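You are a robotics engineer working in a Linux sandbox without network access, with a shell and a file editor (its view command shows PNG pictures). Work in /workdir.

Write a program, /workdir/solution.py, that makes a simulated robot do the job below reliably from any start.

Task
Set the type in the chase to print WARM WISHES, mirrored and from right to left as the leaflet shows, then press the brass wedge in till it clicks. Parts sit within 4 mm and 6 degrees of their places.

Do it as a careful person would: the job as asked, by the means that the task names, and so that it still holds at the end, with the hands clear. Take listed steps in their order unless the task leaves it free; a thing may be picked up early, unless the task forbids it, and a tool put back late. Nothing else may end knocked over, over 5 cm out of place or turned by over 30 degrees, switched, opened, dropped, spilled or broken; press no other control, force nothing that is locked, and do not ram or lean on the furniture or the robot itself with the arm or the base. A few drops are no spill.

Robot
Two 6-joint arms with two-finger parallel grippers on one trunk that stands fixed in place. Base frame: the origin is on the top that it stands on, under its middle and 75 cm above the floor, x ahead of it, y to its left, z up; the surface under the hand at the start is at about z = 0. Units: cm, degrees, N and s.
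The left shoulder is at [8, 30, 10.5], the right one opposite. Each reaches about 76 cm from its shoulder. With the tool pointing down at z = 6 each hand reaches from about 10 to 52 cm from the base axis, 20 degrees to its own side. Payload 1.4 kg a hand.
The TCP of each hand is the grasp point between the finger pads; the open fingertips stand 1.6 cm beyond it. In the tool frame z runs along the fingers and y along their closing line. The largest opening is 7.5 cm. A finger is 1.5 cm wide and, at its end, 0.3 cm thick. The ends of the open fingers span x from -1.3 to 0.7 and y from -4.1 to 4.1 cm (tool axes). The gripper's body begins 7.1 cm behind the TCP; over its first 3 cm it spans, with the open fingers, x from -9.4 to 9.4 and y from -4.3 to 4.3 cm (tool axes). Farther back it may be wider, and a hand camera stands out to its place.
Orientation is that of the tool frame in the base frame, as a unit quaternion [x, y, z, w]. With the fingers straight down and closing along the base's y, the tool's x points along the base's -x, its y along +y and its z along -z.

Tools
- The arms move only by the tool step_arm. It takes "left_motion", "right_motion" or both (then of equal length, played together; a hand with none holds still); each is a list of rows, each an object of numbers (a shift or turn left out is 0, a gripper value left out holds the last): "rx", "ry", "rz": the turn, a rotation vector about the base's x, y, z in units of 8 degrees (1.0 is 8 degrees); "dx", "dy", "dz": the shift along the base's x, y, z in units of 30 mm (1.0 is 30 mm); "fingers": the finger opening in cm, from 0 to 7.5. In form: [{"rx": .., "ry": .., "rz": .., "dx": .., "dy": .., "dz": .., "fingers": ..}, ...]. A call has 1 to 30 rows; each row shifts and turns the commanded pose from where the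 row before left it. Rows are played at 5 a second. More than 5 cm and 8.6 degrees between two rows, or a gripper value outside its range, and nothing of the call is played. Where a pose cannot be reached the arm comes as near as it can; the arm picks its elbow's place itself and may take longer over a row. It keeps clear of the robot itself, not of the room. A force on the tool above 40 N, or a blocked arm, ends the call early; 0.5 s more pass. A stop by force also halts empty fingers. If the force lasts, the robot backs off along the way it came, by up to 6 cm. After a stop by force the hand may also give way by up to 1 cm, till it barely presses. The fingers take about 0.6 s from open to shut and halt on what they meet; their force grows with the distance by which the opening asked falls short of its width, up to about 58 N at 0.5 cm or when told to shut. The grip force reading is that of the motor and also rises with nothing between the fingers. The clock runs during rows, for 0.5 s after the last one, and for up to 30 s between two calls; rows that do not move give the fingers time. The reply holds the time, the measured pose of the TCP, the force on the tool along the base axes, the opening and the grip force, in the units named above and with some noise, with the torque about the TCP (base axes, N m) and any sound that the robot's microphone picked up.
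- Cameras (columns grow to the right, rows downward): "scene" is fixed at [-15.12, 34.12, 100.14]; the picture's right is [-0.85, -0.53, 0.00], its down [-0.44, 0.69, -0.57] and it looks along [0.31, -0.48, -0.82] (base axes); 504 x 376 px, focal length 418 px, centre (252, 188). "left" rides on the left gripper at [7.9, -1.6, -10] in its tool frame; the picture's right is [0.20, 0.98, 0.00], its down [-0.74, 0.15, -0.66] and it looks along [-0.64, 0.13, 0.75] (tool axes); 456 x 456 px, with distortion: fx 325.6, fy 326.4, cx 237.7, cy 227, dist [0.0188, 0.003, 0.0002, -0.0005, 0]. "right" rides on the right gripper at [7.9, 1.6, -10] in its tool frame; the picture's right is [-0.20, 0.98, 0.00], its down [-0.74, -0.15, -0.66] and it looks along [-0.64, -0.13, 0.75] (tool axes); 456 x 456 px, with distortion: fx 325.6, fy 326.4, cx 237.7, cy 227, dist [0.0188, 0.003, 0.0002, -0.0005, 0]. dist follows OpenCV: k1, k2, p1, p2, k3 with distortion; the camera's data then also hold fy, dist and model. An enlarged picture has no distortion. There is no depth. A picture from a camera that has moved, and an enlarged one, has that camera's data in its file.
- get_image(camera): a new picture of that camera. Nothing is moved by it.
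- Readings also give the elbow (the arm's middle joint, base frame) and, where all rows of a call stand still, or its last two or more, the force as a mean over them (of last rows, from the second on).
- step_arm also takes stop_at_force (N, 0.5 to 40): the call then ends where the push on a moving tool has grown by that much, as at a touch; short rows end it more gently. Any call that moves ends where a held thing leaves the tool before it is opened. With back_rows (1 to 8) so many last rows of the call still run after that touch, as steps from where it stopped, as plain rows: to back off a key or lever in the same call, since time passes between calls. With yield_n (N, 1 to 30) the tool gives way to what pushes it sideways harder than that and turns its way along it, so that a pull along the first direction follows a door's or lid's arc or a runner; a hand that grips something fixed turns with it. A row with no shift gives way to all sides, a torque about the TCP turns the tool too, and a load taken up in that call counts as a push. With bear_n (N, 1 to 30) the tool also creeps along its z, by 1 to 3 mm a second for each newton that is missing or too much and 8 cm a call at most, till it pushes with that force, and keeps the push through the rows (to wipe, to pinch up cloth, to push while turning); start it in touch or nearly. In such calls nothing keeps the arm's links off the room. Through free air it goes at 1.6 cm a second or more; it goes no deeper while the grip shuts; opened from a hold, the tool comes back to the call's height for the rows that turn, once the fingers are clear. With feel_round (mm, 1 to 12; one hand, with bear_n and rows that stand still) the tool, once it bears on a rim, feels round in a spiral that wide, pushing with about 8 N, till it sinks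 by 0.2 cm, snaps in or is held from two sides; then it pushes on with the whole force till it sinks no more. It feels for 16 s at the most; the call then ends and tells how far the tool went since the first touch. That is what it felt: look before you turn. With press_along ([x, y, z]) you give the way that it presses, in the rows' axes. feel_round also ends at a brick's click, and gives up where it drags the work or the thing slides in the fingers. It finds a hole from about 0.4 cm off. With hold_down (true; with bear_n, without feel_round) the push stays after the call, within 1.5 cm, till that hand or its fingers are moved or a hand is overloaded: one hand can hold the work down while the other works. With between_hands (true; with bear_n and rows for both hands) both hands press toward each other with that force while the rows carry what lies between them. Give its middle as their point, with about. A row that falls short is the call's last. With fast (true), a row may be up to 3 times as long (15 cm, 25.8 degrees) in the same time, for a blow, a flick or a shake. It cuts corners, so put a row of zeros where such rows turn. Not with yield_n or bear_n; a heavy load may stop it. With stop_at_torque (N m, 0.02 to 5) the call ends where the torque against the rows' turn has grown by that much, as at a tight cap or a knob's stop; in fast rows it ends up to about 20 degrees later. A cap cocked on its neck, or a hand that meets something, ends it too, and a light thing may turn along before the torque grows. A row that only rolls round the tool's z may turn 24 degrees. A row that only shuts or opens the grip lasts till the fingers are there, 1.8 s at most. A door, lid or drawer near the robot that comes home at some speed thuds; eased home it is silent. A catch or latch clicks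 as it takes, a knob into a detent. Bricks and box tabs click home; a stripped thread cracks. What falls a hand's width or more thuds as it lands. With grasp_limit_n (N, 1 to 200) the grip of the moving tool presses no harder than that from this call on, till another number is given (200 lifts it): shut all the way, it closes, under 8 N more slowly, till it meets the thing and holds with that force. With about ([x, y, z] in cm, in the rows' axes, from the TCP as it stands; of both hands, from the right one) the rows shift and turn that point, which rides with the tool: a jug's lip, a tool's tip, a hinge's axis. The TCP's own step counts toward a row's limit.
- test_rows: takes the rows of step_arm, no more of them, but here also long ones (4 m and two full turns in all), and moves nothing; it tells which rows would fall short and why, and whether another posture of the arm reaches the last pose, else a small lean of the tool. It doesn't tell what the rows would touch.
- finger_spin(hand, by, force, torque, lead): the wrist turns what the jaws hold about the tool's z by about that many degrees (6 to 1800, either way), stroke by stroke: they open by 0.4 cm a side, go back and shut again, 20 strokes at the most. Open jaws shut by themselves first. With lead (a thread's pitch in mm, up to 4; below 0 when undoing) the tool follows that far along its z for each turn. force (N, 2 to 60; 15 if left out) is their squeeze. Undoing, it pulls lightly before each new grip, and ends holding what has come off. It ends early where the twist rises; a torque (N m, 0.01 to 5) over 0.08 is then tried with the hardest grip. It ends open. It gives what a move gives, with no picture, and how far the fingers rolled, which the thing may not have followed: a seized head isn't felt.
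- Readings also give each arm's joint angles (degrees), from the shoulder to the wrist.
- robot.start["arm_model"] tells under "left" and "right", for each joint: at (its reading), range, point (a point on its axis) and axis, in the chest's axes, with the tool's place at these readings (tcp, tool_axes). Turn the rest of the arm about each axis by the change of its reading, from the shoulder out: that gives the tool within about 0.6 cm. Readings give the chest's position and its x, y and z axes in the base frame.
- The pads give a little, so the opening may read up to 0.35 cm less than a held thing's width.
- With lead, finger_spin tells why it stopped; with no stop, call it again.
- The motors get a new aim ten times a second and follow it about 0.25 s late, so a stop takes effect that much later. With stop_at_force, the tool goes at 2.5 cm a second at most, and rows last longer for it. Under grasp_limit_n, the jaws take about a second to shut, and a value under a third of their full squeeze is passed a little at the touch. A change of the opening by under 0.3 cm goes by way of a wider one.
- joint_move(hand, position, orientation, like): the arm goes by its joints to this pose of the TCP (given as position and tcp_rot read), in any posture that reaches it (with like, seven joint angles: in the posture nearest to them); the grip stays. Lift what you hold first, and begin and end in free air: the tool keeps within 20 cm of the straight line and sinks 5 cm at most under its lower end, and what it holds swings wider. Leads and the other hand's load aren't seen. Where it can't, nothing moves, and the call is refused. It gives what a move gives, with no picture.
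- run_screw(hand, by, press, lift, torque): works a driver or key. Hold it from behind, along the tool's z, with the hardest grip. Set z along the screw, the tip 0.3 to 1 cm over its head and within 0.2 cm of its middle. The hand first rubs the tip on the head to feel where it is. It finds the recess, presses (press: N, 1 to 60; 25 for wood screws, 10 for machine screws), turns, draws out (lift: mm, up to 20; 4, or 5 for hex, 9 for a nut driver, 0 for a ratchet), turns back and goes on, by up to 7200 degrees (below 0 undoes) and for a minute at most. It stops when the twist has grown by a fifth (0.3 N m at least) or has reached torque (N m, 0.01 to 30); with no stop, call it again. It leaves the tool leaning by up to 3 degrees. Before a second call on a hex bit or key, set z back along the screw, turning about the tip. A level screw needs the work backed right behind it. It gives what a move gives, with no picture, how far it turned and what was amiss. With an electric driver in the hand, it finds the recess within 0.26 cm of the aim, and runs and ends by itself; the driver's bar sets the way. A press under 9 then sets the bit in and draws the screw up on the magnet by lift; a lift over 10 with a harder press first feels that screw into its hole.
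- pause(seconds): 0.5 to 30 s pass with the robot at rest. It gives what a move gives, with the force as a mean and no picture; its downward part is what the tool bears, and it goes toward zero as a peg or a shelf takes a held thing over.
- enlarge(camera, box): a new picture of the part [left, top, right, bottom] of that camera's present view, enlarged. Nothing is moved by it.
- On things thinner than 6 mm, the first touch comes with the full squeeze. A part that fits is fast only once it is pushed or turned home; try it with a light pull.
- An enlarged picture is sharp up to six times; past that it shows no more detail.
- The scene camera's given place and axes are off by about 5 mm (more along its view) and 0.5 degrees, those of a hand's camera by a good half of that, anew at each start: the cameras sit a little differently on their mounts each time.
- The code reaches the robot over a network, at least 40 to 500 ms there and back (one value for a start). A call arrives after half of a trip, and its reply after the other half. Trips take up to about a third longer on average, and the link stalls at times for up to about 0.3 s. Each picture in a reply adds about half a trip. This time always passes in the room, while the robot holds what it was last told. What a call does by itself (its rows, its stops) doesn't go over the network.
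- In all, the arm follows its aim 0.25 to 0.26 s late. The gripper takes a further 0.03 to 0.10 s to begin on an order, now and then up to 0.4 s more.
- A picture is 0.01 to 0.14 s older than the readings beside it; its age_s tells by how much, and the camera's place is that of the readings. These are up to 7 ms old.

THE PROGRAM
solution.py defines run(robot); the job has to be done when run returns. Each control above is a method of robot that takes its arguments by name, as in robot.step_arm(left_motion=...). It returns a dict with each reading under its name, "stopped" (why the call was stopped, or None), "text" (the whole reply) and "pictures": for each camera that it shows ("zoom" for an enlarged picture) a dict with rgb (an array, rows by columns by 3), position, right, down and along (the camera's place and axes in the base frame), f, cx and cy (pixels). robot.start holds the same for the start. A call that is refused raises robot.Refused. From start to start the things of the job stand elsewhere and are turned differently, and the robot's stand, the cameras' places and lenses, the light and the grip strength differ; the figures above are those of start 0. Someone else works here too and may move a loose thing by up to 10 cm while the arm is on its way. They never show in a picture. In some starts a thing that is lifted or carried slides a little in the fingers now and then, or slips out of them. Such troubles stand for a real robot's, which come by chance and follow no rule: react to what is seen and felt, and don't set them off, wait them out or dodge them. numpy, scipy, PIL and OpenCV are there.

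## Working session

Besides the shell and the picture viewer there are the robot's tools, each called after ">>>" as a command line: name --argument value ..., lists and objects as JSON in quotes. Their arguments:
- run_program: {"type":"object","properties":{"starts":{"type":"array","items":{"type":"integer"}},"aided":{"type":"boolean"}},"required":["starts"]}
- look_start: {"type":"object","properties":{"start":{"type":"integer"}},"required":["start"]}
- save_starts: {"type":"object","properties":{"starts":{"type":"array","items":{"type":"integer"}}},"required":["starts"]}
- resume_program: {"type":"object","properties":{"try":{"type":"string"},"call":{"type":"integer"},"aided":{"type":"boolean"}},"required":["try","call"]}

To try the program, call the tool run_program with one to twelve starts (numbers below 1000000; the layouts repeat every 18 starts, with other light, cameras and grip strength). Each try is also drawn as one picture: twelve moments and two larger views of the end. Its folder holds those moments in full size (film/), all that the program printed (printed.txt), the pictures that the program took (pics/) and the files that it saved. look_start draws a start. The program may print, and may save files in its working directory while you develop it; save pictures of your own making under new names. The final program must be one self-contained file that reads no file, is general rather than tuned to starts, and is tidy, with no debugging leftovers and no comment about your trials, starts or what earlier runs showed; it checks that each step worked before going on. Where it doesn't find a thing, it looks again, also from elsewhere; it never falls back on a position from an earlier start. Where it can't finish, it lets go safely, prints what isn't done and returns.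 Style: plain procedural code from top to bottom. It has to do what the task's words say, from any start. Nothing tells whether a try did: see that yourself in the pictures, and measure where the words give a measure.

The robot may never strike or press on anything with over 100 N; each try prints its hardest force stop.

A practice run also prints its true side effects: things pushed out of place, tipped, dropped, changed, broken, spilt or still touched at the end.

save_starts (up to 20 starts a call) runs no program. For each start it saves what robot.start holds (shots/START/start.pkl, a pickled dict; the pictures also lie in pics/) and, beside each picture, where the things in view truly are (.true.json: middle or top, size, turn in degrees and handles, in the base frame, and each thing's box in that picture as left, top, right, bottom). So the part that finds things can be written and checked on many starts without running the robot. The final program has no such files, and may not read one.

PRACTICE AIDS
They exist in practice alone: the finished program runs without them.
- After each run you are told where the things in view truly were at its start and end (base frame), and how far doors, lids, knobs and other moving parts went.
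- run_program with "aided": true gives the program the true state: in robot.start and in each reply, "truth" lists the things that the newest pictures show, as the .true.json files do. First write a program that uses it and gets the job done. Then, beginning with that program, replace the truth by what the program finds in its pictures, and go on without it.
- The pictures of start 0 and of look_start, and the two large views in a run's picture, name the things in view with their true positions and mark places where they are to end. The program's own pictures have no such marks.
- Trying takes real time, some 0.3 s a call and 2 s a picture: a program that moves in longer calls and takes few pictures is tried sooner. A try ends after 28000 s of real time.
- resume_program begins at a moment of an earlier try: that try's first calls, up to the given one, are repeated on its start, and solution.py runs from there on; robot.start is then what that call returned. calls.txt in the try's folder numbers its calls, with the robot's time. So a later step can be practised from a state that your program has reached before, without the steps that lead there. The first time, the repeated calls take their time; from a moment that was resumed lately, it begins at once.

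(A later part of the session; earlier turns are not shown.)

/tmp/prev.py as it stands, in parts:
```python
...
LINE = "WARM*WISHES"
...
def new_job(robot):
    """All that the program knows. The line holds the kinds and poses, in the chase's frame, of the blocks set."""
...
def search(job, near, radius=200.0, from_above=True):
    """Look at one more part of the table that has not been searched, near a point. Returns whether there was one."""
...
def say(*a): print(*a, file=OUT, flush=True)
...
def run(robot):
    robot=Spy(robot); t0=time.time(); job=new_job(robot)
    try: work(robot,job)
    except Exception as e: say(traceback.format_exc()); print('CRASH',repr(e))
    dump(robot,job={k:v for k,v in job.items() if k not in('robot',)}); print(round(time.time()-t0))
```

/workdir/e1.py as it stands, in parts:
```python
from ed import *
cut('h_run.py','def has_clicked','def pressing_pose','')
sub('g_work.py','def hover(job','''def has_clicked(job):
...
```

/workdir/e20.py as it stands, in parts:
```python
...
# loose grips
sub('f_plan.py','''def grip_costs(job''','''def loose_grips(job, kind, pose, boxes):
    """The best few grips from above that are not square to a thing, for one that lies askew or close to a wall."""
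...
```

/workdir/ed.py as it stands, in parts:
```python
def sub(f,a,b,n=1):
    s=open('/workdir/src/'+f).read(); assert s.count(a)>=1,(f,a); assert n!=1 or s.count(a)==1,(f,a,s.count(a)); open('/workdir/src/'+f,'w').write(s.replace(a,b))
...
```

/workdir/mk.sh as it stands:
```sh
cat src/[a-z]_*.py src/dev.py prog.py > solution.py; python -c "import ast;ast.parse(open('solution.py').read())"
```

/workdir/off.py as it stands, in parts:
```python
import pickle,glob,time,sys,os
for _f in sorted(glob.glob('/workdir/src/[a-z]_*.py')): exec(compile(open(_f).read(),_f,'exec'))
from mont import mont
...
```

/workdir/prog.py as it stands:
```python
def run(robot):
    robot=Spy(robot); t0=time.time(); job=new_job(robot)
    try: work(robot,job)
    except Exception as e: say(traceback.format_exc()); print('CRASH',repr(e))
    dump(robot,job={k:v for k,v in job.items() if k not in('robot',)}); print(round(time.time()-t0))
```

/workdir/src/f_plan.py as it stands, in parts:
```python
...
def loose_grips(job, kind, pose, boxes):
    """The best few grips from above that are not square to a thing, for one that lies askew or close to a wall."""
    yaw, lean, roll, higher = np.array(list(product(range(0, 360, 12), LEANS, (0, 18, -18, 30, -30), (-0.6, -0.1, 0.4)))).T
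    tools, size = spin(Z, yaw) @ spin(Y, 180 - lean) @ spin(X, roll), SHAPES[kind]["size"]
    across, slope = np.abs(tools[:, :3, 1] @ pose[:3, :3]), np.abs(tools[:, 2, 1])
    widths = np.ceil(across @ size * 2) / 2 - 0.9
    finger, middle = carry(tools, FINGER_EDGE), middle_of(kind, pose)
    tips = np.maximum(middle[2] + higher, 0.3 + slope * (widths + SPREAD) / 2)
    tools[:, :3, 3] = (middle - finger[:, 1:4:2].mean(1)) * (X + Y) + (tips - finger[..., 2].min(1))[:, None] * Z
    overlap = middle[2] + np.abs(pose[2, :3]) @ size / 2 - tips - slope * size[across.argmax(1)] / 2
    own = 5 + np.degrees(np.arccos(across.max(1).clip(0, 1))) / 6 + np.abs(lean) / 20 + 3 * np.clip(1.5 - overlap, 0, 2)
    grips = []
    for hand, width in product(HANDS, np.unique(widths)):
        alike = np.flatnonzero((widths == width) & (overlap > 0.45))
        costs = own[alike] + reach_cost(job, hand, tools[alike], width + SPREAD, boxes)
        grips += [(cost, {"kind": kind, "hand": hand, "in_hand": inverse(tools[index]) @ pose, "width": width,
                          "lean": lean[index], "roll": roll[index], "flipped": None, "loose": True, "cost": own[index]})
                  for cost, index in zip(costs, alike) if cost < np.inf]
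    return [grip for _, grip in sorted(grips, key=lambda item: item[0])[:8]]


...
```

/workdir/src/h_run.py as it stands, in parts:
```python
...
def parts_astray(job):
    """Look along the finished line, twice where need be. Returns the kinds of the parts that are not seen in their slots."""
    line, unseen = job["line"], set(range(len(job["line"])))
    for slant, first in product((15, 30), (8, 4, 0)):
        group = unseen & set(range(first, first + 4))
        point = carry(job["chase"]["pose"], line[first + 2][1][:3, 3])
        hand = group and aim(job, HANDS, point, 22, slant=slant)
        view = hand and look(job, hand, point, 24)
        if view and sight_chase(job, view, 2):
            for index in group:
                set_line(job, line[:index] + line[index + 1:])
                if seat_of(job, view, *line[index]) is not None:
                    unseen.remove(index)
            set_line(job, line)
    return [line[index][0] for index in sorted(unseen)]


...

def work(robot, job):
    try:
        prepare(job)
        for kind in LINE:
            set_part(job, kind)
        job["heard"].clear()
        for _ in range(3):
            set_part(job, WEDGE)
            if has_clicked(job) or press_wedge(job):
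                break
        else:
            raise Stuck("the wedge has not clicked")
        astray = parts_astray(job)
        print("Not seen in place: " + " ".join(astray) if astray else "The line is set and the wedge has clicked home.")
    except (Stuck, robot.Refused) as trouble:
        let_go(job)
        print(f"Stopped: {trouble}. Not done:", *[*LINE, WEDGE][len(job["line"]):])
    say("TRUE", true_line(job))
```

```bash
cd /workdir && cp -r src src_027 && cat ed.py && cat src/c_view.py && grep -n "say(\|f2(" src/a_head.py src/b_arm.py src/c_view.py src/d_find.py
```

```text
def sub(f,a,b,n=1):
    s=open('/workdir/src/'+f).read(); assert s.count(a)>=1,(f,a); assert n!=1 or s.count(a)==1,(f,a,s.count(a)); open('/workdir/src/'+f,'w').write(s.replace(a,b))
def cut(f,start,end,new):
    s=open('/workdir/src/'+f).read(); i=s.index(start); j=s.index(end,i+1) if end else len(s); open('/workdir/src/'+f,'w').write(s[:i]+new+s[j:])
# ---------------------------------------------------------------- pictures

def project(view, points):
    local = (np.asarray(points) - view["pose"][:3, 3]) @ view["pose"][:3, :3]
    return np.clip(local[..., :2] / np.maximum(local[..., 2:], 0.01) * view["f"] + view["centre"], -9999, 9999)


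def sample(view, layer, points):
    """A layer of the picture where a grid of points appears in it; 0 outside the picture."""
    return cv2.remap(view[layer], project(view, points).astype(np.float32), None, cv2.INTER_LINEAR)


def eye_of(view):
    return view["pose"][:3, 3]


def scale_at(view, point):
    """Pixels to the cm."""
    return view["f"] / max((point - eye_of(view)) @ view["pose"][:3, 2], 1.0)


def finger_corners(width, side):
    profile = ((0.75, TIP + 0.15, 0.4), (-0.8, TIP + 0.15, 0.4), (0.8, -5.5, 2.6), (-9.4, -5.5, 2.6))
    return np.array([(x, side * (width / 2 + y), z) for x, z, thick in profile for y in (-0.08, thick)])


def tool_in(job, view):
    """The true pose of the tool whose camera took a picture."""
    return view["pose"] @ inverse(job[view["camera"]]["lens"])


def clear_of_robot(job, view, fingers=(1, -1)):
    """A layer that is 0 where the robot is in the picture and 1 elsewhere."""
    clear = np.ones(view["tone"].shape[:2], np.float32)
    balls = [MAST_BALLS]
    for hand in HANDS:
        balls.append(np.column_stack(balls_now(job, hand))[:10 if hand == view["camera"] else None])
        if hand == view["camera"]:
            palm = np.array(list(product((1.2, -9.4), (-6.5, 6.5), (-6.7, -7))))
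            for corners in [palm] + [finger_corners(opening(job, hand), side) for side in fingers]:
                pixels = project(view, carry(tool_in(job, view), corners))
                cv2.fillConvexPoly(clear, cv2.convexHull(pixels.astype(np.int32)), 0)
    for ball in np.vstack(balls):
        if (ball[:3] - eye_of(view)) @ view["pose"][:3, 2] > ball[3]:
            middle = project(view, ball[:3]).astype(int).tolist()
            cv2.circle(clear, middle, int(ball[3] * scale_at(view, ball[:3])), 0, -1)
    return clear


def placed_camera(job, view):
    """Where the camera truly was for a picture, as far as the arm's errors are known by now."""
    if view["camera"] == "scene":
        return view["read"]
    arm = job[view["camera"]]
    return correction(arm, view["joints"]) @ view["read"] @ inverse(arm["given_lens"]) @ arm["lens"]


def view_of(job, camera, picture):
    """A picture with its camera's data. Its tone holds the log of red, and how warm and how yellow each pixel is."""
    logs = cv2.GaussianBlur(np.log(picture["rgb"].astype(np.float32) + 12), (0, 0), 0.8)
    view = {"camera": camera, "read": camera_of(picture), "f": picture["f"],
            "centre": np.array([picture["cx"], picture["cy"]]) - 0.5,
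            "joints": None if camera == "scene" else read_joints(job, camera),
            "tone": logs @ np.float32([[1, 1, -0.6], [0, 0, 1], [0, -1, -0.4]])}
    view["pose"] = placed_camera(job, view)
    view["clear"] = clear_of_robot(job, view)
    return view


def look(job, camera, point=None, span=None):
    """Take a picture without distortion: the whole view, or one that is span cm wide around a point."""
    lens = job["robot"].start["pictures"][camera]
    size = np.array(lens["rgb"].shape[1::-1])
    middle, half = size / 2, size / 2
    if point is not None:
        pose = camera_of(lens) if camera == "scene" else true_pose(job, camera) @ job[camera]["lens"]
        whole = {"pose": pose, "f": lens["f"], "centre": (lens["cx"], lens["cy"])}
        half = half * np.clip(span * scale_at(whole, point) / size.min(), 1 / 6, 1)
        middle = np.clip(project(whole, point), half, size - half)
    box = np.r_[middle - half, middle + half].astype(int).tolist()
    return view_of(job, camera, job["robot"].enlarge(camera=camera, box=box)["pictures"]["zoom"])


def viewpoints(job, hand, point, distance, slant=15.0, toward=None):
    """Tool poses that have point in the free half of the hand's picture, with their costs, best first.

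    The camera should be about this far away, look this many degrees off the vertical, and look along toward.
    """
    arm = job[hand]
    yaw, lean, ahead, stretch = np.array(list(product(
        range(0, 360, 20), (-25, -12, 0, 15, 30, 45), (20, 32), (0.8, 1, 1.25, 1.6)))).T
    poses = spin(Z, yaw) @ spin(Y, 180 - lean)
    sight = (poses @ arm["lens"] @ spin(X, 41 - ahead))[:, :3, 2]
    eyes = point - sight * (distance * stretch)[:, None]
    poses[:, :3, 3] = eyes - poses[:, :3, :3] @ arm["lens"][:3, 3]
    joints, spare = joints_for(arm, poses)
    cost = (np.abs(np.degrees(np.arccos(-sight[:, 2])) - slant) / 15 + 4 * np.abs(np.log(stretch))
            + np.abs(joints - true_joints(job, hand)).max(1) / 120 + np.abs(lean) / 60)
    if toward is not None:
        cost += 3 * (1 - unit(sight[:, :2]) @ toward[:2])
    good = np.flatnonzero(spare > 4)
    if len(good):
        rays = point + np.linspace(0.1, 0.8, 8)[:, None] * (eyes[good] - point)[:, None]
        own, radii = outline(arm, joints[good], WIDE_OPEN)
        hidden = np.minimum(gap_between(rays, np.zeros(8), own[:, :10], radii[:10]),
                            gap_between(rays, np.zeros(8), MAST_BALLS[:, :3], MAST_BALLS[:, 3]))
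        gaps = cruise_gap(job, hand, joints[good], False)
        cost[good] += np.clip(2 - hidden, 0, 4) * 2 + np.clip(3.5 - gaps, 0, 4) / 4
        good = good[gaps > 1.2]
    return [(cost[index], hand, poses[index]) for index in good[np.argsort(cost[good])]]


def aim(job, hands, point, distance, **wishes):
    """Bring one of these hands' cameras to bear on a point. Returns that hand, or None."""
    options = [option for hand in hands for option in viewpoints(job, hand, point, distance, **wishes)[:3]]
    for _, hand, pose in sorted(options, key=lambda option: option[0]):
        make_way(job, hand, pose)
        if travel(job, hand, pose, None if job[hand]["held"] else WIDE_OPEN):
            return hand
    return None
```

```bash
cd /workdir && cat > fin.py <<'EOF'
import glob, re, ast, sys
s = "".join(open(f).read() for f in sorted(glob.glob('/workdir/src/[a-z]_*.py')))
s = "".join(l for l in s.splitlines(True) if not l.strip().startswith('say('))
s = s.replace('def work(robot, job):\n', 'def run(robot):\n    job = new_job(robot)\n')
s = s.rstrip('\n') + '\n'
t = ast.parse(s)
names = [n.id for n in ast.walk(t) if isinstance(n, ast.Name) and isinstance(n.ctx, ast.Load)]
for n in t.body:
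    if isinstance(n, (ast.FunctionDef, ast.ClassDef)) and n.name not in names and n.name != 'run': print('unused def', n.name)
    if isinstance(n, ast.Assign):
        for m in ast.walk(n.targets[0]):
            if isinstance(m, ast.Name) and isinstance(m.ctx, ast.Store) and m.id not in names: print('unused const', m.id)
    if isinstance(n, ast.FunctionDef):
        loads = {m.id for m in ast.walk(n) if isinstance(m, ast.Name) and isinstance(m.ctx, ast.Load)}
        for m in ast.walk(n):
            if isinstance(m, ast.Name) and isinstance(m.ctx, ast.Store) and m.id not in loads and m.id != '_': print('unused var', n.name, m.id)
            if isinstance(m, ast.arg) and m.arg not in loads: print('unused arg', n.name, m.arg)
assert not re.search(r'\b(say|f2|true_line|true_turn|truth|pickle|open\()', s)
open(sys.argv[1] if len(sys.argv) > 1 else '/workdir/final.py', 'w').write(s)
print(len(s.splitlines()), 'lines; longest', max(map(len, s.splitlines())), '; over 125:', sum(len(l) > 125 for l in s.splitlines()))
EOF
python - <<'EOF'
from ed import *
sub('f_plan.py','"lean": lean[index], "roll": roll[index], ','"lean": lean[index], ')
sub('h_run.py','''    """Look along the finished line, twice where need be. Returns the kinds of the parts that are not seen in their slots."""
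    line, unseen = job["line"], set(range(len(job["line"])))''','''    """Look along the finished line, twice where need be. Returns the kinds of the blocks that are not seen in their slots."""
    line, unseen = job["line"], set(range(len(LINE)))''')
EOF
python fin.py; sh mk.sh; cat src/d_find.py
```

```text
# ---------------------------------------------------------------- shapes

def ring(half_x, half_y, z, x=0.0):
    return np.array([(x - half_x, -half_y, z), (x + half_x, -half_y, z), (x + half_x, half_y, z), (x - half_x, half_y, z)])


def glyph_loops(kind):
    """A glyph's outlines, each run through with the ink on its left."""
    loops = [np.array(text.split(), float).reshape(-1, 2) / 100 for text in GLYPHS.get(kind, "").split("/") if text]
    if kind == "*":
        loops = [np.vstack([loops[0] @ spin(Z, turn)[:2, :2].T for turn in range(0, 360, 60)])]
    return [loop if (cv2.contourArea(np.float32(loop), True) > 0) == (index == 0) else loop[::-1]
            for index, loop in enumerate(loops)]


def shape_of(kind):
    """A thing's edges, cut into short pieces, and the boxes that fill it."""
    if kind == CHASE:
        rings = [ring(*PLATE, FLOOR), ring(0.3, 0.8, RAIL_TOP, INLAY)]
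        rings += [ring(*half, z) for half, z in product((RAILS, CHANNEL), (FLOOR, RAIL_TOP))]
        boxes = [((-PLATE[0], -PLATE[1], 0), (*PLATE, FLOOR))]
        for side in (1, -1):
            boxes.append(np.sort([(-RAILS[0], side * CHANNEL[1], 0), (RAILS[0], side * RAILS[1], RAIL_TOP)], axis=0))
            boxes.append(np.sort([(side * CHANNEL[0], -RAILS[1], 0), (side * RAILS[0], RAILS[1], RAIL_TOP)], axis=0))
        edges, size = [], np.array([2 * PLATE[0], 2 * PLATE[1], RAIL_TOP])
    elif kind == FINGERS:
        lines = [(FINGER_EDGE + WIDE_OPEN / 2 * Y) * [1, side, 1] for side in (1, -1)]
        edges, rings, boxes, size = [(a, b, 0) for line in lines for a, b in zip(line, line[1:])], [], [], np.zeros(3)
    else:
        width = WIDTH[kind]
        levels = WEDGE_RINGS if kind == WEDGE else ((width, DEPTH, 0), (width, DEPTH, BODY))
        rings = [ring(wide / 2, deep / 2, z) for wide, deep, z in levels]
        edges = [(a, b, 0) for low, high in zip(rings, rings[1:]) for a, b in zip(low, high)]
        boxes = [(np.maximum(low[0], high[0] * (X + Y)), np.minimum(high[2], low[2] + 9 * Z)) for low, high in zip(rings, rings[1:])]
        rings, size = [rings[0], rings[-1]], np.array([width, DEPTH, WEDGE_TOP if kind == WEDGE else FACE])
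    glyph = [np.column_stack([loop, np.full(len(loop), BODY)]) for loop in glyph_loops(kind)]
    for inked, loops in enumerate((rings, glyph)):
        edges += [(a, b, inked) for loop in loops for a, b in zip(loop, np.roll(loop, -1, axis=0))]
    pieces = []
    for a, b, inked in edges:
        count = max(1, round(np.linalg.norm((b - a) * [0.45 if kind == CHASE else 1, 1, 1]) / 0.3))
        pieces += [(a + (b - a) * (index + 0.5) / count, (b - a) / count / 2, inked) for index in range(count)]
    points, halves, inked = (np.array(column) for column in zip(*pieces))
    return {"points": points, "halves": halves, "inked": inked > 0, "boxes": np.array(boxes, float), "size": size,
            "middle": size * Z / 2}


SHAPES = {kind: shape_of(kind) for kind in (*WIDTH, CHASE, FINGERS)}


def filled_chase(line):
    """The chase's shape with the blocks of a line in it. The last two lend it their edges."""
    shape = shape_of(CHASE)
    for index, (kind, slot) in enumerate(line):
        part = SHAPES[kind]
        added = {"boxes": np.sort(carry(slot, part["boxes"]), axis=1)}
        if index >= len(line) - 2:
            added.update(points=carry(slot, part["points"]), halves=part["halves"] @ slot[:3, :3].T, inked=part["inked"])
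        shape.update({key: np.concatenate([shape[key], values]) for key, values in added.items()})
    return shape


def middle_of(kind, pose):
    return carry(pose, SHAPES[kind]["middle"])


def boxes_of(kind, pose):
    return [(pose, low, high) for low, high in SHAPES[kind]["boxes"]]


def resting(kind, turns, place, ground=0.0):
    """Poses with these turns whose middle is over place and whose lowest corner is on the ground."""
    shape, poses = SHAPES[kind], np.array(turns)
    height = ground + np.abs(poses[..., 2, :3]) @ shape["size"] / 2
    poses[..., :3, 3] = place * (X + Y) + height[..., None] * Z - poses[..., :3, :3] @ shape["middle"]
    return poses


def hidden(points, eye, boxes):
    """Which points have one of the boxes between themselves and the eye; all in the boxes' own frame."""
    ray = eye - points + 1e-9
    covered = np.zeros(ray.shape[:-1], bool)
    for low, high in boxes:
        first, second = (low + 0.02 - points) / ray, (high - 0.02 - points) / ray
        enter, leave = np.minimum(first, second).max(-1), np.maximum(first, second).min(-1)
        covered = covered | (enter < leave) & (leave > 0) & (enter < 1)
    return covered


def edges_seen(kind, poses, eye):
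    """Where the pieces of a thing's edges appear to the eye, and which of them it can see, for several poses."""
    shape = SHAPES[kind]
    eyes = carry(inverse(poses), eye[None])
    outward = unit(np.cross(shape["halves"], Z))
    behind = shape["inked"] & (((eyes - shape["points"]) * (outward * (FACE - BODY) + DRAFT * Z)).sum(-1) < 0)
    points = shape["points"] + behind[..., None] * ((FACE - BODY) * Z - DRAFT * outward)
    facing = unit(eyes - shape["middle"])[..., 2] > 0.3
    seen = ~hidden(points, eyes, shape["boxes"]) & (facing | ~shape["inked"])
    return carry(poses, points), shape["halves"] @ np.swapaxes(poses[:, :3, :3], 1, 2), seen


# ---------------------------------------------------------------- matching shapes to a picture

def contrast(change, inked, faint=0.04):
    """How much a change of tone across an edge looks like one: ink must be darker, other edges may go either way."""
    strength = np.where(inked, np.maximum(change[..., 0], 0) / 2, np.linalg.norm(change * [1, 1.3, 3], axis=-1))
    return strength ** 2 / (strength ** 2 + faint ** 2)


def edge_peaks(view, pixels, along, inked, reach, faint):
    """Look across each piece of edge: the offsets in pixels of the changes of tone there, and their contrasts."""
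    across, steps = unit(along[:, ::-1] * [-1, 1]), np.arange(-reach - 1, reach + 2)
    grid = (pixels[:, None, None] + steps[:, None, None] * across[:, None, None]
            + np.linspace(-0.7, 0.7, 5)[:, None] * along[:, None, None]).astype(np.float32).reshape(len(pixels), -1, 2)
    tone = cv2.remap(view["tone"], grid, None, cv2.INTER_LINEAR).reshape(len(pixels), -1, 5, 3).mean(2)
    clear = cv2.remap(view["clear"], grid, None, cv2.INTER_LINEAR).reshape(len(pixels), -1, 5).min(2) > 0.99
    change = tone[:, 2:] - tone[:, :-2]
    strength = np.where(inked[:, None], np.maximum(change[..., 0], 0), np.linalg.norm(change * [1, 1.3, 3], axis=-1))
    before, here, after = strength[:, :-2], strength[:, 1:-1], strength[:, 2:]
    weights = contrast(change[:, 1:-1], inked[:, None], faint) * ((here > before) & (here >= after) & clear[:, 4:] & clear[:, :-4])
    offsets = steps[2:-2] + np.clip((before - after) / (2 * (before - 2 * here + after) - 1e-9), -0.5, 0.5)
    best = np.argsort(-weights, axis=1)[:, :min(14, reach)]
    return np.take_along_axis(offsets, best, 1), np.take_along_axis(weights, best, 1)


def fit(view, kind, pose, spread, pivot, others=(), faint=0.04):
    """Bring a thing's edges onto those in the picture, starting from a pose that is known within spread.

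    spread holds cm along and degrees about the axes of the pose pivot; others are boxes that may hide the thing.
    Returns the pose with the shares of edges that are in sight and that match, or None.
    """
    shape, chance = SHAPES[kind], np.random.default_rng(0)
    local, state = inverse(pivot) @ pose, np.zeros(6)

    def posed(values):
        return pivot @ offset(values * spread) @ local

    narrow, fine = 1.0, max(1.0, 0.022 * scale_at(view, pivot[:3, 3]))
    for _ in range(5):
        points, halves, seen = (item[0] for item in edges_seen(kind, posed(state)[None], eye_of(view)))
        facing = seen.sum()
        seen &= sample(view, "clear", points[None])[0] > 0.99
        for other, low, high in others:
            seen &= ~hidden(carry(inverse(other), points), carry(inverse(other), eye_of(view)), [(low, high)])
        if seen.sum() < 12:
            return None
        points, inked = points[seen], shape["inked"][seen]
        pixels = project(view, points)
        along = project(view, points + halves[seen]) - pixels
        moved = [project(view, carry(posed(state + step) @ inverse(posed(state)), points)) for step in 0.01 * np.eye(6)]
        lever = ((np.array(moved) - pixels) * unit(along[:, ::-1] * [-1, 1])).sum(-1).T / 0.01
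        doubt = narrow * np.median(np.linalg.norm(lever, axis=1))
        reach = int(np.clip(2.5 * doubt, 4 * fine, 110))
        offsets, weights = edge_peaks(view, pixels, along, inked, reach, faint)
        coarse, trials = max(1.3 * fine, doubt / 6), np.zeros((1, 6))
        if doubt > 2 * fine:
            table = (weights[:, None] * np.exp(
                -0.5 * ((np.arange(-reach, reach + 1)[:, None] - offsets[:, None]) / coarse) ** 2)).max(2)
            table[:, [0, -1]] = 0
            trials = np.vstack([trials, chance.normal(size=(int(min(5000, 150 * doubt)), 6)) * narrow])
            columns = np.clip(np.rint(trials @ lever.T).astype(int) + reach, 0, 2 * reach)
            votes = table[np.arange(len(table)), columns].sum(1) - 0.5 * ((trials + state) ** 2).sum(1)
            trials = trials[np.argsort(-votes)[:int(min(40, 2 * doubt))]]
        for width in np.geomspace(1.3 * coarse, fine, 9):
            misses = offsets - (trials @ lever.T)[..., None]
            matches = weights * np.exp(-0.5 * (misses / width) ** 2)
            nearest = matches.argmax(2)[..., None]
            matches, misses = (np.take_along_axis(item, nearest, 2)[..., 0] for item in (matches, misses))
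            normal = (matches[:, None] * lever.T) @ lever / width ** 2 + 2 * np.eye(6)
            pull = (matches * misses) @ lever / width ** 2 - 2 * (trials + state)
            trials = trials + np.linalg.solve(normal, pull[..., None])[..., 0]
        best = np.argmax(matches.sum(1) - 0.7 * ((trials + state) ** 2).sum(1))
        state, matches, narrow = state + trials[best], matches[best], narrow / 3.5
        if doubt < 2 * fine and np.abs(lever @ trials[best]).max() < 2 * fine:
            break
    length = 2 * np.linalg.norm(halves[seen], axis=1)
    body, ink = (matches[part] @ length[part] / (length[part].sum() + 0.3) for part in (~inked, inked))
    return {"kind": kind, "pose": posed(state), "sight": seen.sum() / facing, "body": body, "ink": ink,
            "inked": inked.sum() / max(1, shape["inked"].sum()), "score": (matches - 0.5) @ length, "view": view}


def guesses(view, poses_of, point, reach, pitch):
    """Slide the edges of posed things over the table around a point. Returns (votes, kind, pose), best first.

    poses_of holds poses at the point for each kind; reach is how far they slide in steps of pitch.
    """
    slide = int(reach / pitch)
    half = slide + int((14 if CHASE in poses_of else 4.5) / pitch)
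    steps = (np.arange(3 * (2 * half + 1)) - 3 * half - 1) * pitch / 3
    plane = point + steps[:, None, None] * X + steps[:, None] * Y
    tone, clear = (cv2.resize(sample(view, layer, plane), (2 * half + 1,) * 2, interpolation=cv2.INTER_AREA)
                   for layer in ("tone", "clear"))
    slopes = np.stack(np.gradient(cv2.GaussianBlur(tone, (0, 0), 0.6), axis=(0, 1))) * 1.3
    clear, near = cv2.erode(clear, np.ones((5, 5))) > 0.99, cv2.getStructuringElement(cv2.MORPH_CROSS, (3, 3))
    layers = []
    for inked, angle in product((False, True), np.radians(np.arange(16) * 22.5)):
        across, beside = (np.cos(turn) * slopes[0] + np.sin(turn) * slopes[1] for turn in (angle, angle + np.pi / 2))
        strength = np.linalg.norm(across, axis=-1)
        aligned = (strength ** 2 / (strength ** 2 + (beside ** 2).sum(-1) + 1e-9)) ** 3
        match = (contrast(across, inked) * aligned * clear).astype(np.float32)
        layers.append(np.where(clear, 50 * (match + cv2.dilate(match, near)) - 40, -8).astype(np.int8))
    windows = np.lib.stride_tricks.sliding_window_view(np.array(layers), (2 * slide + 1,) * 2, axis=(1, 2))

    def on_plane(points):
        ray = points - eye_of(view)
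        return (eye_of(view) + ray * (point[2] - eye_of(view)[2]) / ray[..., 2:] - point)[..., :2] / pitch

    found = []
    for kind, poses in poses_of.items():
        shape = SHAPES[kind]
        points, halves, seen = edges_seen(kind, poses, eye_of(view))
        cells = on_plane(points)
        along = on_plane(points + halves) - cells
        layer = np.rint(np.arctan2(-along[..., 0], along[..., 1]) * 8 / np.pi).astype(int) % 16 + 16 * shape["inked"]
        cells = np.clip(np.rint(cells).astype(int) + half - slide, 0, 2 * (half - slide))
        length = 0.02 * np.linalg.norm(shape["halves"], axis=1).mean()
        for pose, shown, index, cell in zip(poses, seen, layer, cells):
            votes = windows[index[shown], cell[shown, 0], cell[shown, 1]].sum(0, dtype=np.int16)
            best = np.array(np.unravel_index(votes.argmax(), votes.shape))
            found.append((votes.max() * length, kind, shift(*(best - slide) * pitch) @ pose))
    return sorted(found, key=lambda guess: -guess[0])


# ---------------------------------------------------------------- finding things

UPRIGHT = spin(Z, np.arange(0, 360, 10))
TIPPED = np.vstack([UPRIGHT @ spin(axis, angle) for axis, angle in ((Y, 90), (Y, -90), (X, 90), (X, -90), (X, 180))])


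def table_in_sight(view, cells=CELLS, slant=60):
    return (sample(view, "clear", cells) > 0.99) & (unit(eye_of(view) - cells)[..., 2] > np.cos(np.radians(slant)))


def read_colours(job, view):
    """Add layers for wood, trays, tan blocks, brass and grey, judged against the wood that this camera has seen.

    A tray tints the blocks in it, so whatever looks like wood within a tray counts as tan.
    """
    tones = sample(view, "tone", CELLS)[table_in_sight(view) & (CELLS[..., 0] > -5)]
    tones = tones[(tones[:, 1] > 0.33) & (np.abs(tones[:, 2] + 0.04) < 0.07)]
    known = job["wood tones"].setdefault(view["camera"], [(0.64, -0.035)])
    if len(tones) > 300:
        known += [(np.percentile(tones[:, 1], 60), np.median(tones[:, 2]))] * 2
    warm, yellow = np.moveaxis(cv2.GaussianBlur(view["tone"], (0, 0), 1.0)[..., 1:] - np.median(known, axis=0), -1, 0)
    for name, mask in (("wood", (warm > -0.24) & (np.abs(yellow) < 0.04)),
                       ("tray", (warm > -0.3) & (yellow < -0.15) | (warm < -0.55) & (yellow > 0.15)),
                       ("tan", (warm > -0.3) & (yellow > 0.04)),
                       ("brass", (warm > 0.17) & (yellow > 0.08)),
                       ("grey", (warm < -0.3) & (np.abs(yellow) < 0.15))):
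        view[name] = mask * view["clear"]
    on_tray = CELLS[sample(view, "tray", CELLS) > 0.5]
    if len(on_tray):
        kernel = np.ones((int(2.2 * scale_at(view, on_tray.mean(0))) * 2 + 1,) * 2)
        enclosed = cv2.morphologyEx(cv2.medianBlur(view["tray"], 5), cv2.MORPH_CLOSE, kernel, borderValue=0)
        view["tan"] = np.maximum(view["tan"], enclosed * view["clear"] * ((warm > -0.3) & (yellow > -0.06)))


def silhouette(view, kind, pose, grow=0.0):
    """A mask of the pixels that a thing covers."""
    shape, mask = SHAPES[kind], np.zeros(view["clear"].shape, np.uint8)
    corners = shape["middle"] + (shape["size"] / 2 + grow) * list(product((1, -1), repeat=3))
    return cv2.fillConvexPoly(mask, cv2.convexHull(np.rint(project(view, carry(pose, corners))).astype(np.int32)), 1) > 0


def likeness(view, kind, pose):
    """How well the dark and the light of a block's face go with its glyph, from -1 to 1."""
    steps = np.arange(-1.2, 1.21, 0.06)
    ink = np.zeros((len(steps),) * 2, np.uint8)
    loops = [np.rint((loop + 1.2) / 0.06 * 8).astype(np.int32) for loop in glyph_loops(kind)]
    cv2.fillPoly(ink, loops, 1, shift=3)
    face = carry(pose, steps[:, None, None] * Y + steps[:, None] * X + (BODY + FACE) / 2 * Z)
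    shown = (sample(view, "clear", face) > 0.99) & (np.abs(steps) < WIDTH[kind] / 2 - 0.08)
    if shown.sum() < 100 or np.ptp(ink[shown]) == 0:
        return 0.0
    return -np.corrcoef(ink[shown], sample(view, "tone", face)[shown, 0])[0, 1]


def judge(found):
    """Add to a fit how much of it has the thing's colour and how like its glyph it is."""
    view, kind, pose = found["view"], found["kind"], found["pose"]
    inside = silhouette(view, kind, pose, -0.15) & (view["clear"] > 0)
    found["brass"], found["tan"] = (view[layer][inside].sum() / (inside.sum() + 1) for layer in ("brass", "tan"))
    found["like"] = likeness(view, kind, pose) if kind in GLYPHS and found["inked"] > 0.3 else 0.0
    return found


def along_ray(view, point):
    ray = unit(point - eye_of(view))
    side = unit(np.cross(ray, view["pose"][:3, 1]))
    return frame(np.column_stack([side, np.cross(ray, side), ray]), point)


def refit(view, kind, pose, cm=0.15, depth=1.0, degrees=4.0, others=()):
    """Fit a thing that is known within cm across the line of sight and within depth along it."""
    pivot = along_ray(view, middle_of(kind, pose))
    found = fit(view, kind, pose, np.array([cm, cm, depth, degrees, degrees, degrees]), pivot, others)
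    return found and judge(found)


def identify(view, point, kinds, turns):
    """The best fit among these kinds and turns for what lies near a point."""
    tried, fits = [], []
    for _, kind, pose in guesses(view, {kind: resting(kind, turns, point, 0.15) for kind in kinds}, point, 1.7, 0.12):
        misses = [np.abs(difference(pose, before)) for same, before in tried if same == kind]
        if all(miss[:3].max() > 0.4 or miss[3:].max() > 25 for miss in misses):
            tried.append((kind, pose))
            fits.append(refit(view, kind, pose))
        if len(tried) == 5:
            break
    return max(filter(None, fits), key=lambda found: found["score"], default=None)


def is_sure(found):
    """Whether a fit shows enough of a block's glyph, or of the wedge's brass, to name it."""
    if found is None or found["sight"] < 0.7 or found["body"] < 0.6:
        return False
    if found["kind"] == WEDGE:
        return found["brass"] > 0.55 and found["body"] > 0.68
    return found["like"] > 0.65 and found["ink"] > 0.55 and found["score"] > 4


def recognise(view, point):
    """The best fit for what lies near a point, upright or not."""
    found = identify(view, point, WIDTH, UPRIGHT)
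    if is_sure(found) and found["kind"] != WEDGE:
        return found
    if found and found["brass"] > 0.4:
        fits = [found, identify(view, point, [WEDGE], UPRIGHT), identify(view, point, [WEDGE], TIPPED)]
    else:
        fits = [found, identify(view, point, [*sorted(set(LINE)), WEDGE], TIPPED)]
    return max(filter(None, fits), key=lambda item: item["score"], default=None)


def next_spot(view, tan, where):
    """The point at block height, among these cells, that has most tan around it, or None."""
    share = cv2.GaussianBlur(sample({**view, "tan": tan}, "tan", CELLS + 1.5 * Z), (0, 0), 0.9 / PITCH) * where
    cell = np.unravel_index(share.argmax(), share.shape)
    return CELLS[cell] + 1.5 * Z if share[cell] > 0.17 else None


def inlay_sign(view, pose):
    """How much warmer than the rails beside it the end bar is where the brass inlay should be."""
    spots = carry(pose, [[(INLAY, y, RAIL_TOP) for y in (-0.5, 0, 0.5, -1.8, 1.8)]])
    warm = sample(view, "tone", spots)[0, :, 1]
    return np.median(warm[:3]) - warm[3:].max() if sample(view, "clear", spots).min() > 0.99 else 0.0


def find_chase(view, point, reach, known=None):
    """The chase within reach of a point, or None.

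    It is sure if its heading was known before, or if the inlay shows which end is which.
    """
    turns = np.arange(0, 180, 2.5) if known is None else known + np.arange(-45, 46, 2.5)
    best = guesses(view, {CHASE: resting(CHASE, spin(Z, turns), point)}, point * (X + Y) + 1.3 * Z, reach, 0.25)[:2]
    fits = [refit(view, CHASE, pose, 0.5, 1.0, 2.5) for _, _, pose in best]
    found = max(filter(None, fits), key=lambda item: item["score"], default=None)
    if found is None or found["body"] < (0.68 if known is None else 0.62) or found["score"] < 25:
        return None
    signs = [inlay_sign(view, found["pose"] @ spin(Z, turn)) for turn in (0, 180)] if known is None else [1, 0]
    found["pose"] = found["pose"] @ spin(Z, 180 * np.argmax(signs))
    found["sure"] = max(signs) - max(0, min(signs)) > 0.25
    return found


def grey_spots(view):
    """The middles of the few grey patches on the table that are nearest to the chase in size."""
    sight = table_in_sight(view, slant=66) & (CELLS[..., 0] > -5)
    grey, seen = sample(view, "grey", CELLS) * sight, sight.astype(np.float32)
    around = cv2.GaussianBlur(grey, (0, 0), 9 / PITCH) / (cv2.GaussianBlur(seen, (0, 0), 9 / PITCH) + 0.01)
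    stand_out = cv2.GaussianBlur(grey, (0, 0), 4 / PITCH) - around
    spots = []
    while stand_out.max() > 0.13 and len(spots) < 3:
        spots.append(CELLS[np.unravel_index(stand_out.argmax(), CORE.shape)])
        stand_out[np.linalg.norm(CELLS - spots[-1], axis=-1) < 10] = 0
    return spots

Traceback (most recent call last):
  File "/workdir/fin.py", line 18, in <module>
    assert not re.search(r'\b(say|f2|true_line|true_turn|truth|pickle|open\()', s)
           ^^^^^^^^^^^^^^^^^^^^^^^^^^^^^^^^^^^^^^^^^^^^^^^^^^^^^^^^^^^^^^^^^^^^^^^
AssertionError
```

```bash
cd /workdir && sed -i 's/^assert not re.search(r.*$/bad = [l for l in s.splitlines() if re.search(r"\\b(say|f2|true_line|true_turn|truth|pickle)\\b|\\bopen\\(", l)]; assert not bad, bad/' fin.py && python fin.py && sh mk.sh
```

```text
2006 lines; longest 138 ; over 125: 12
```

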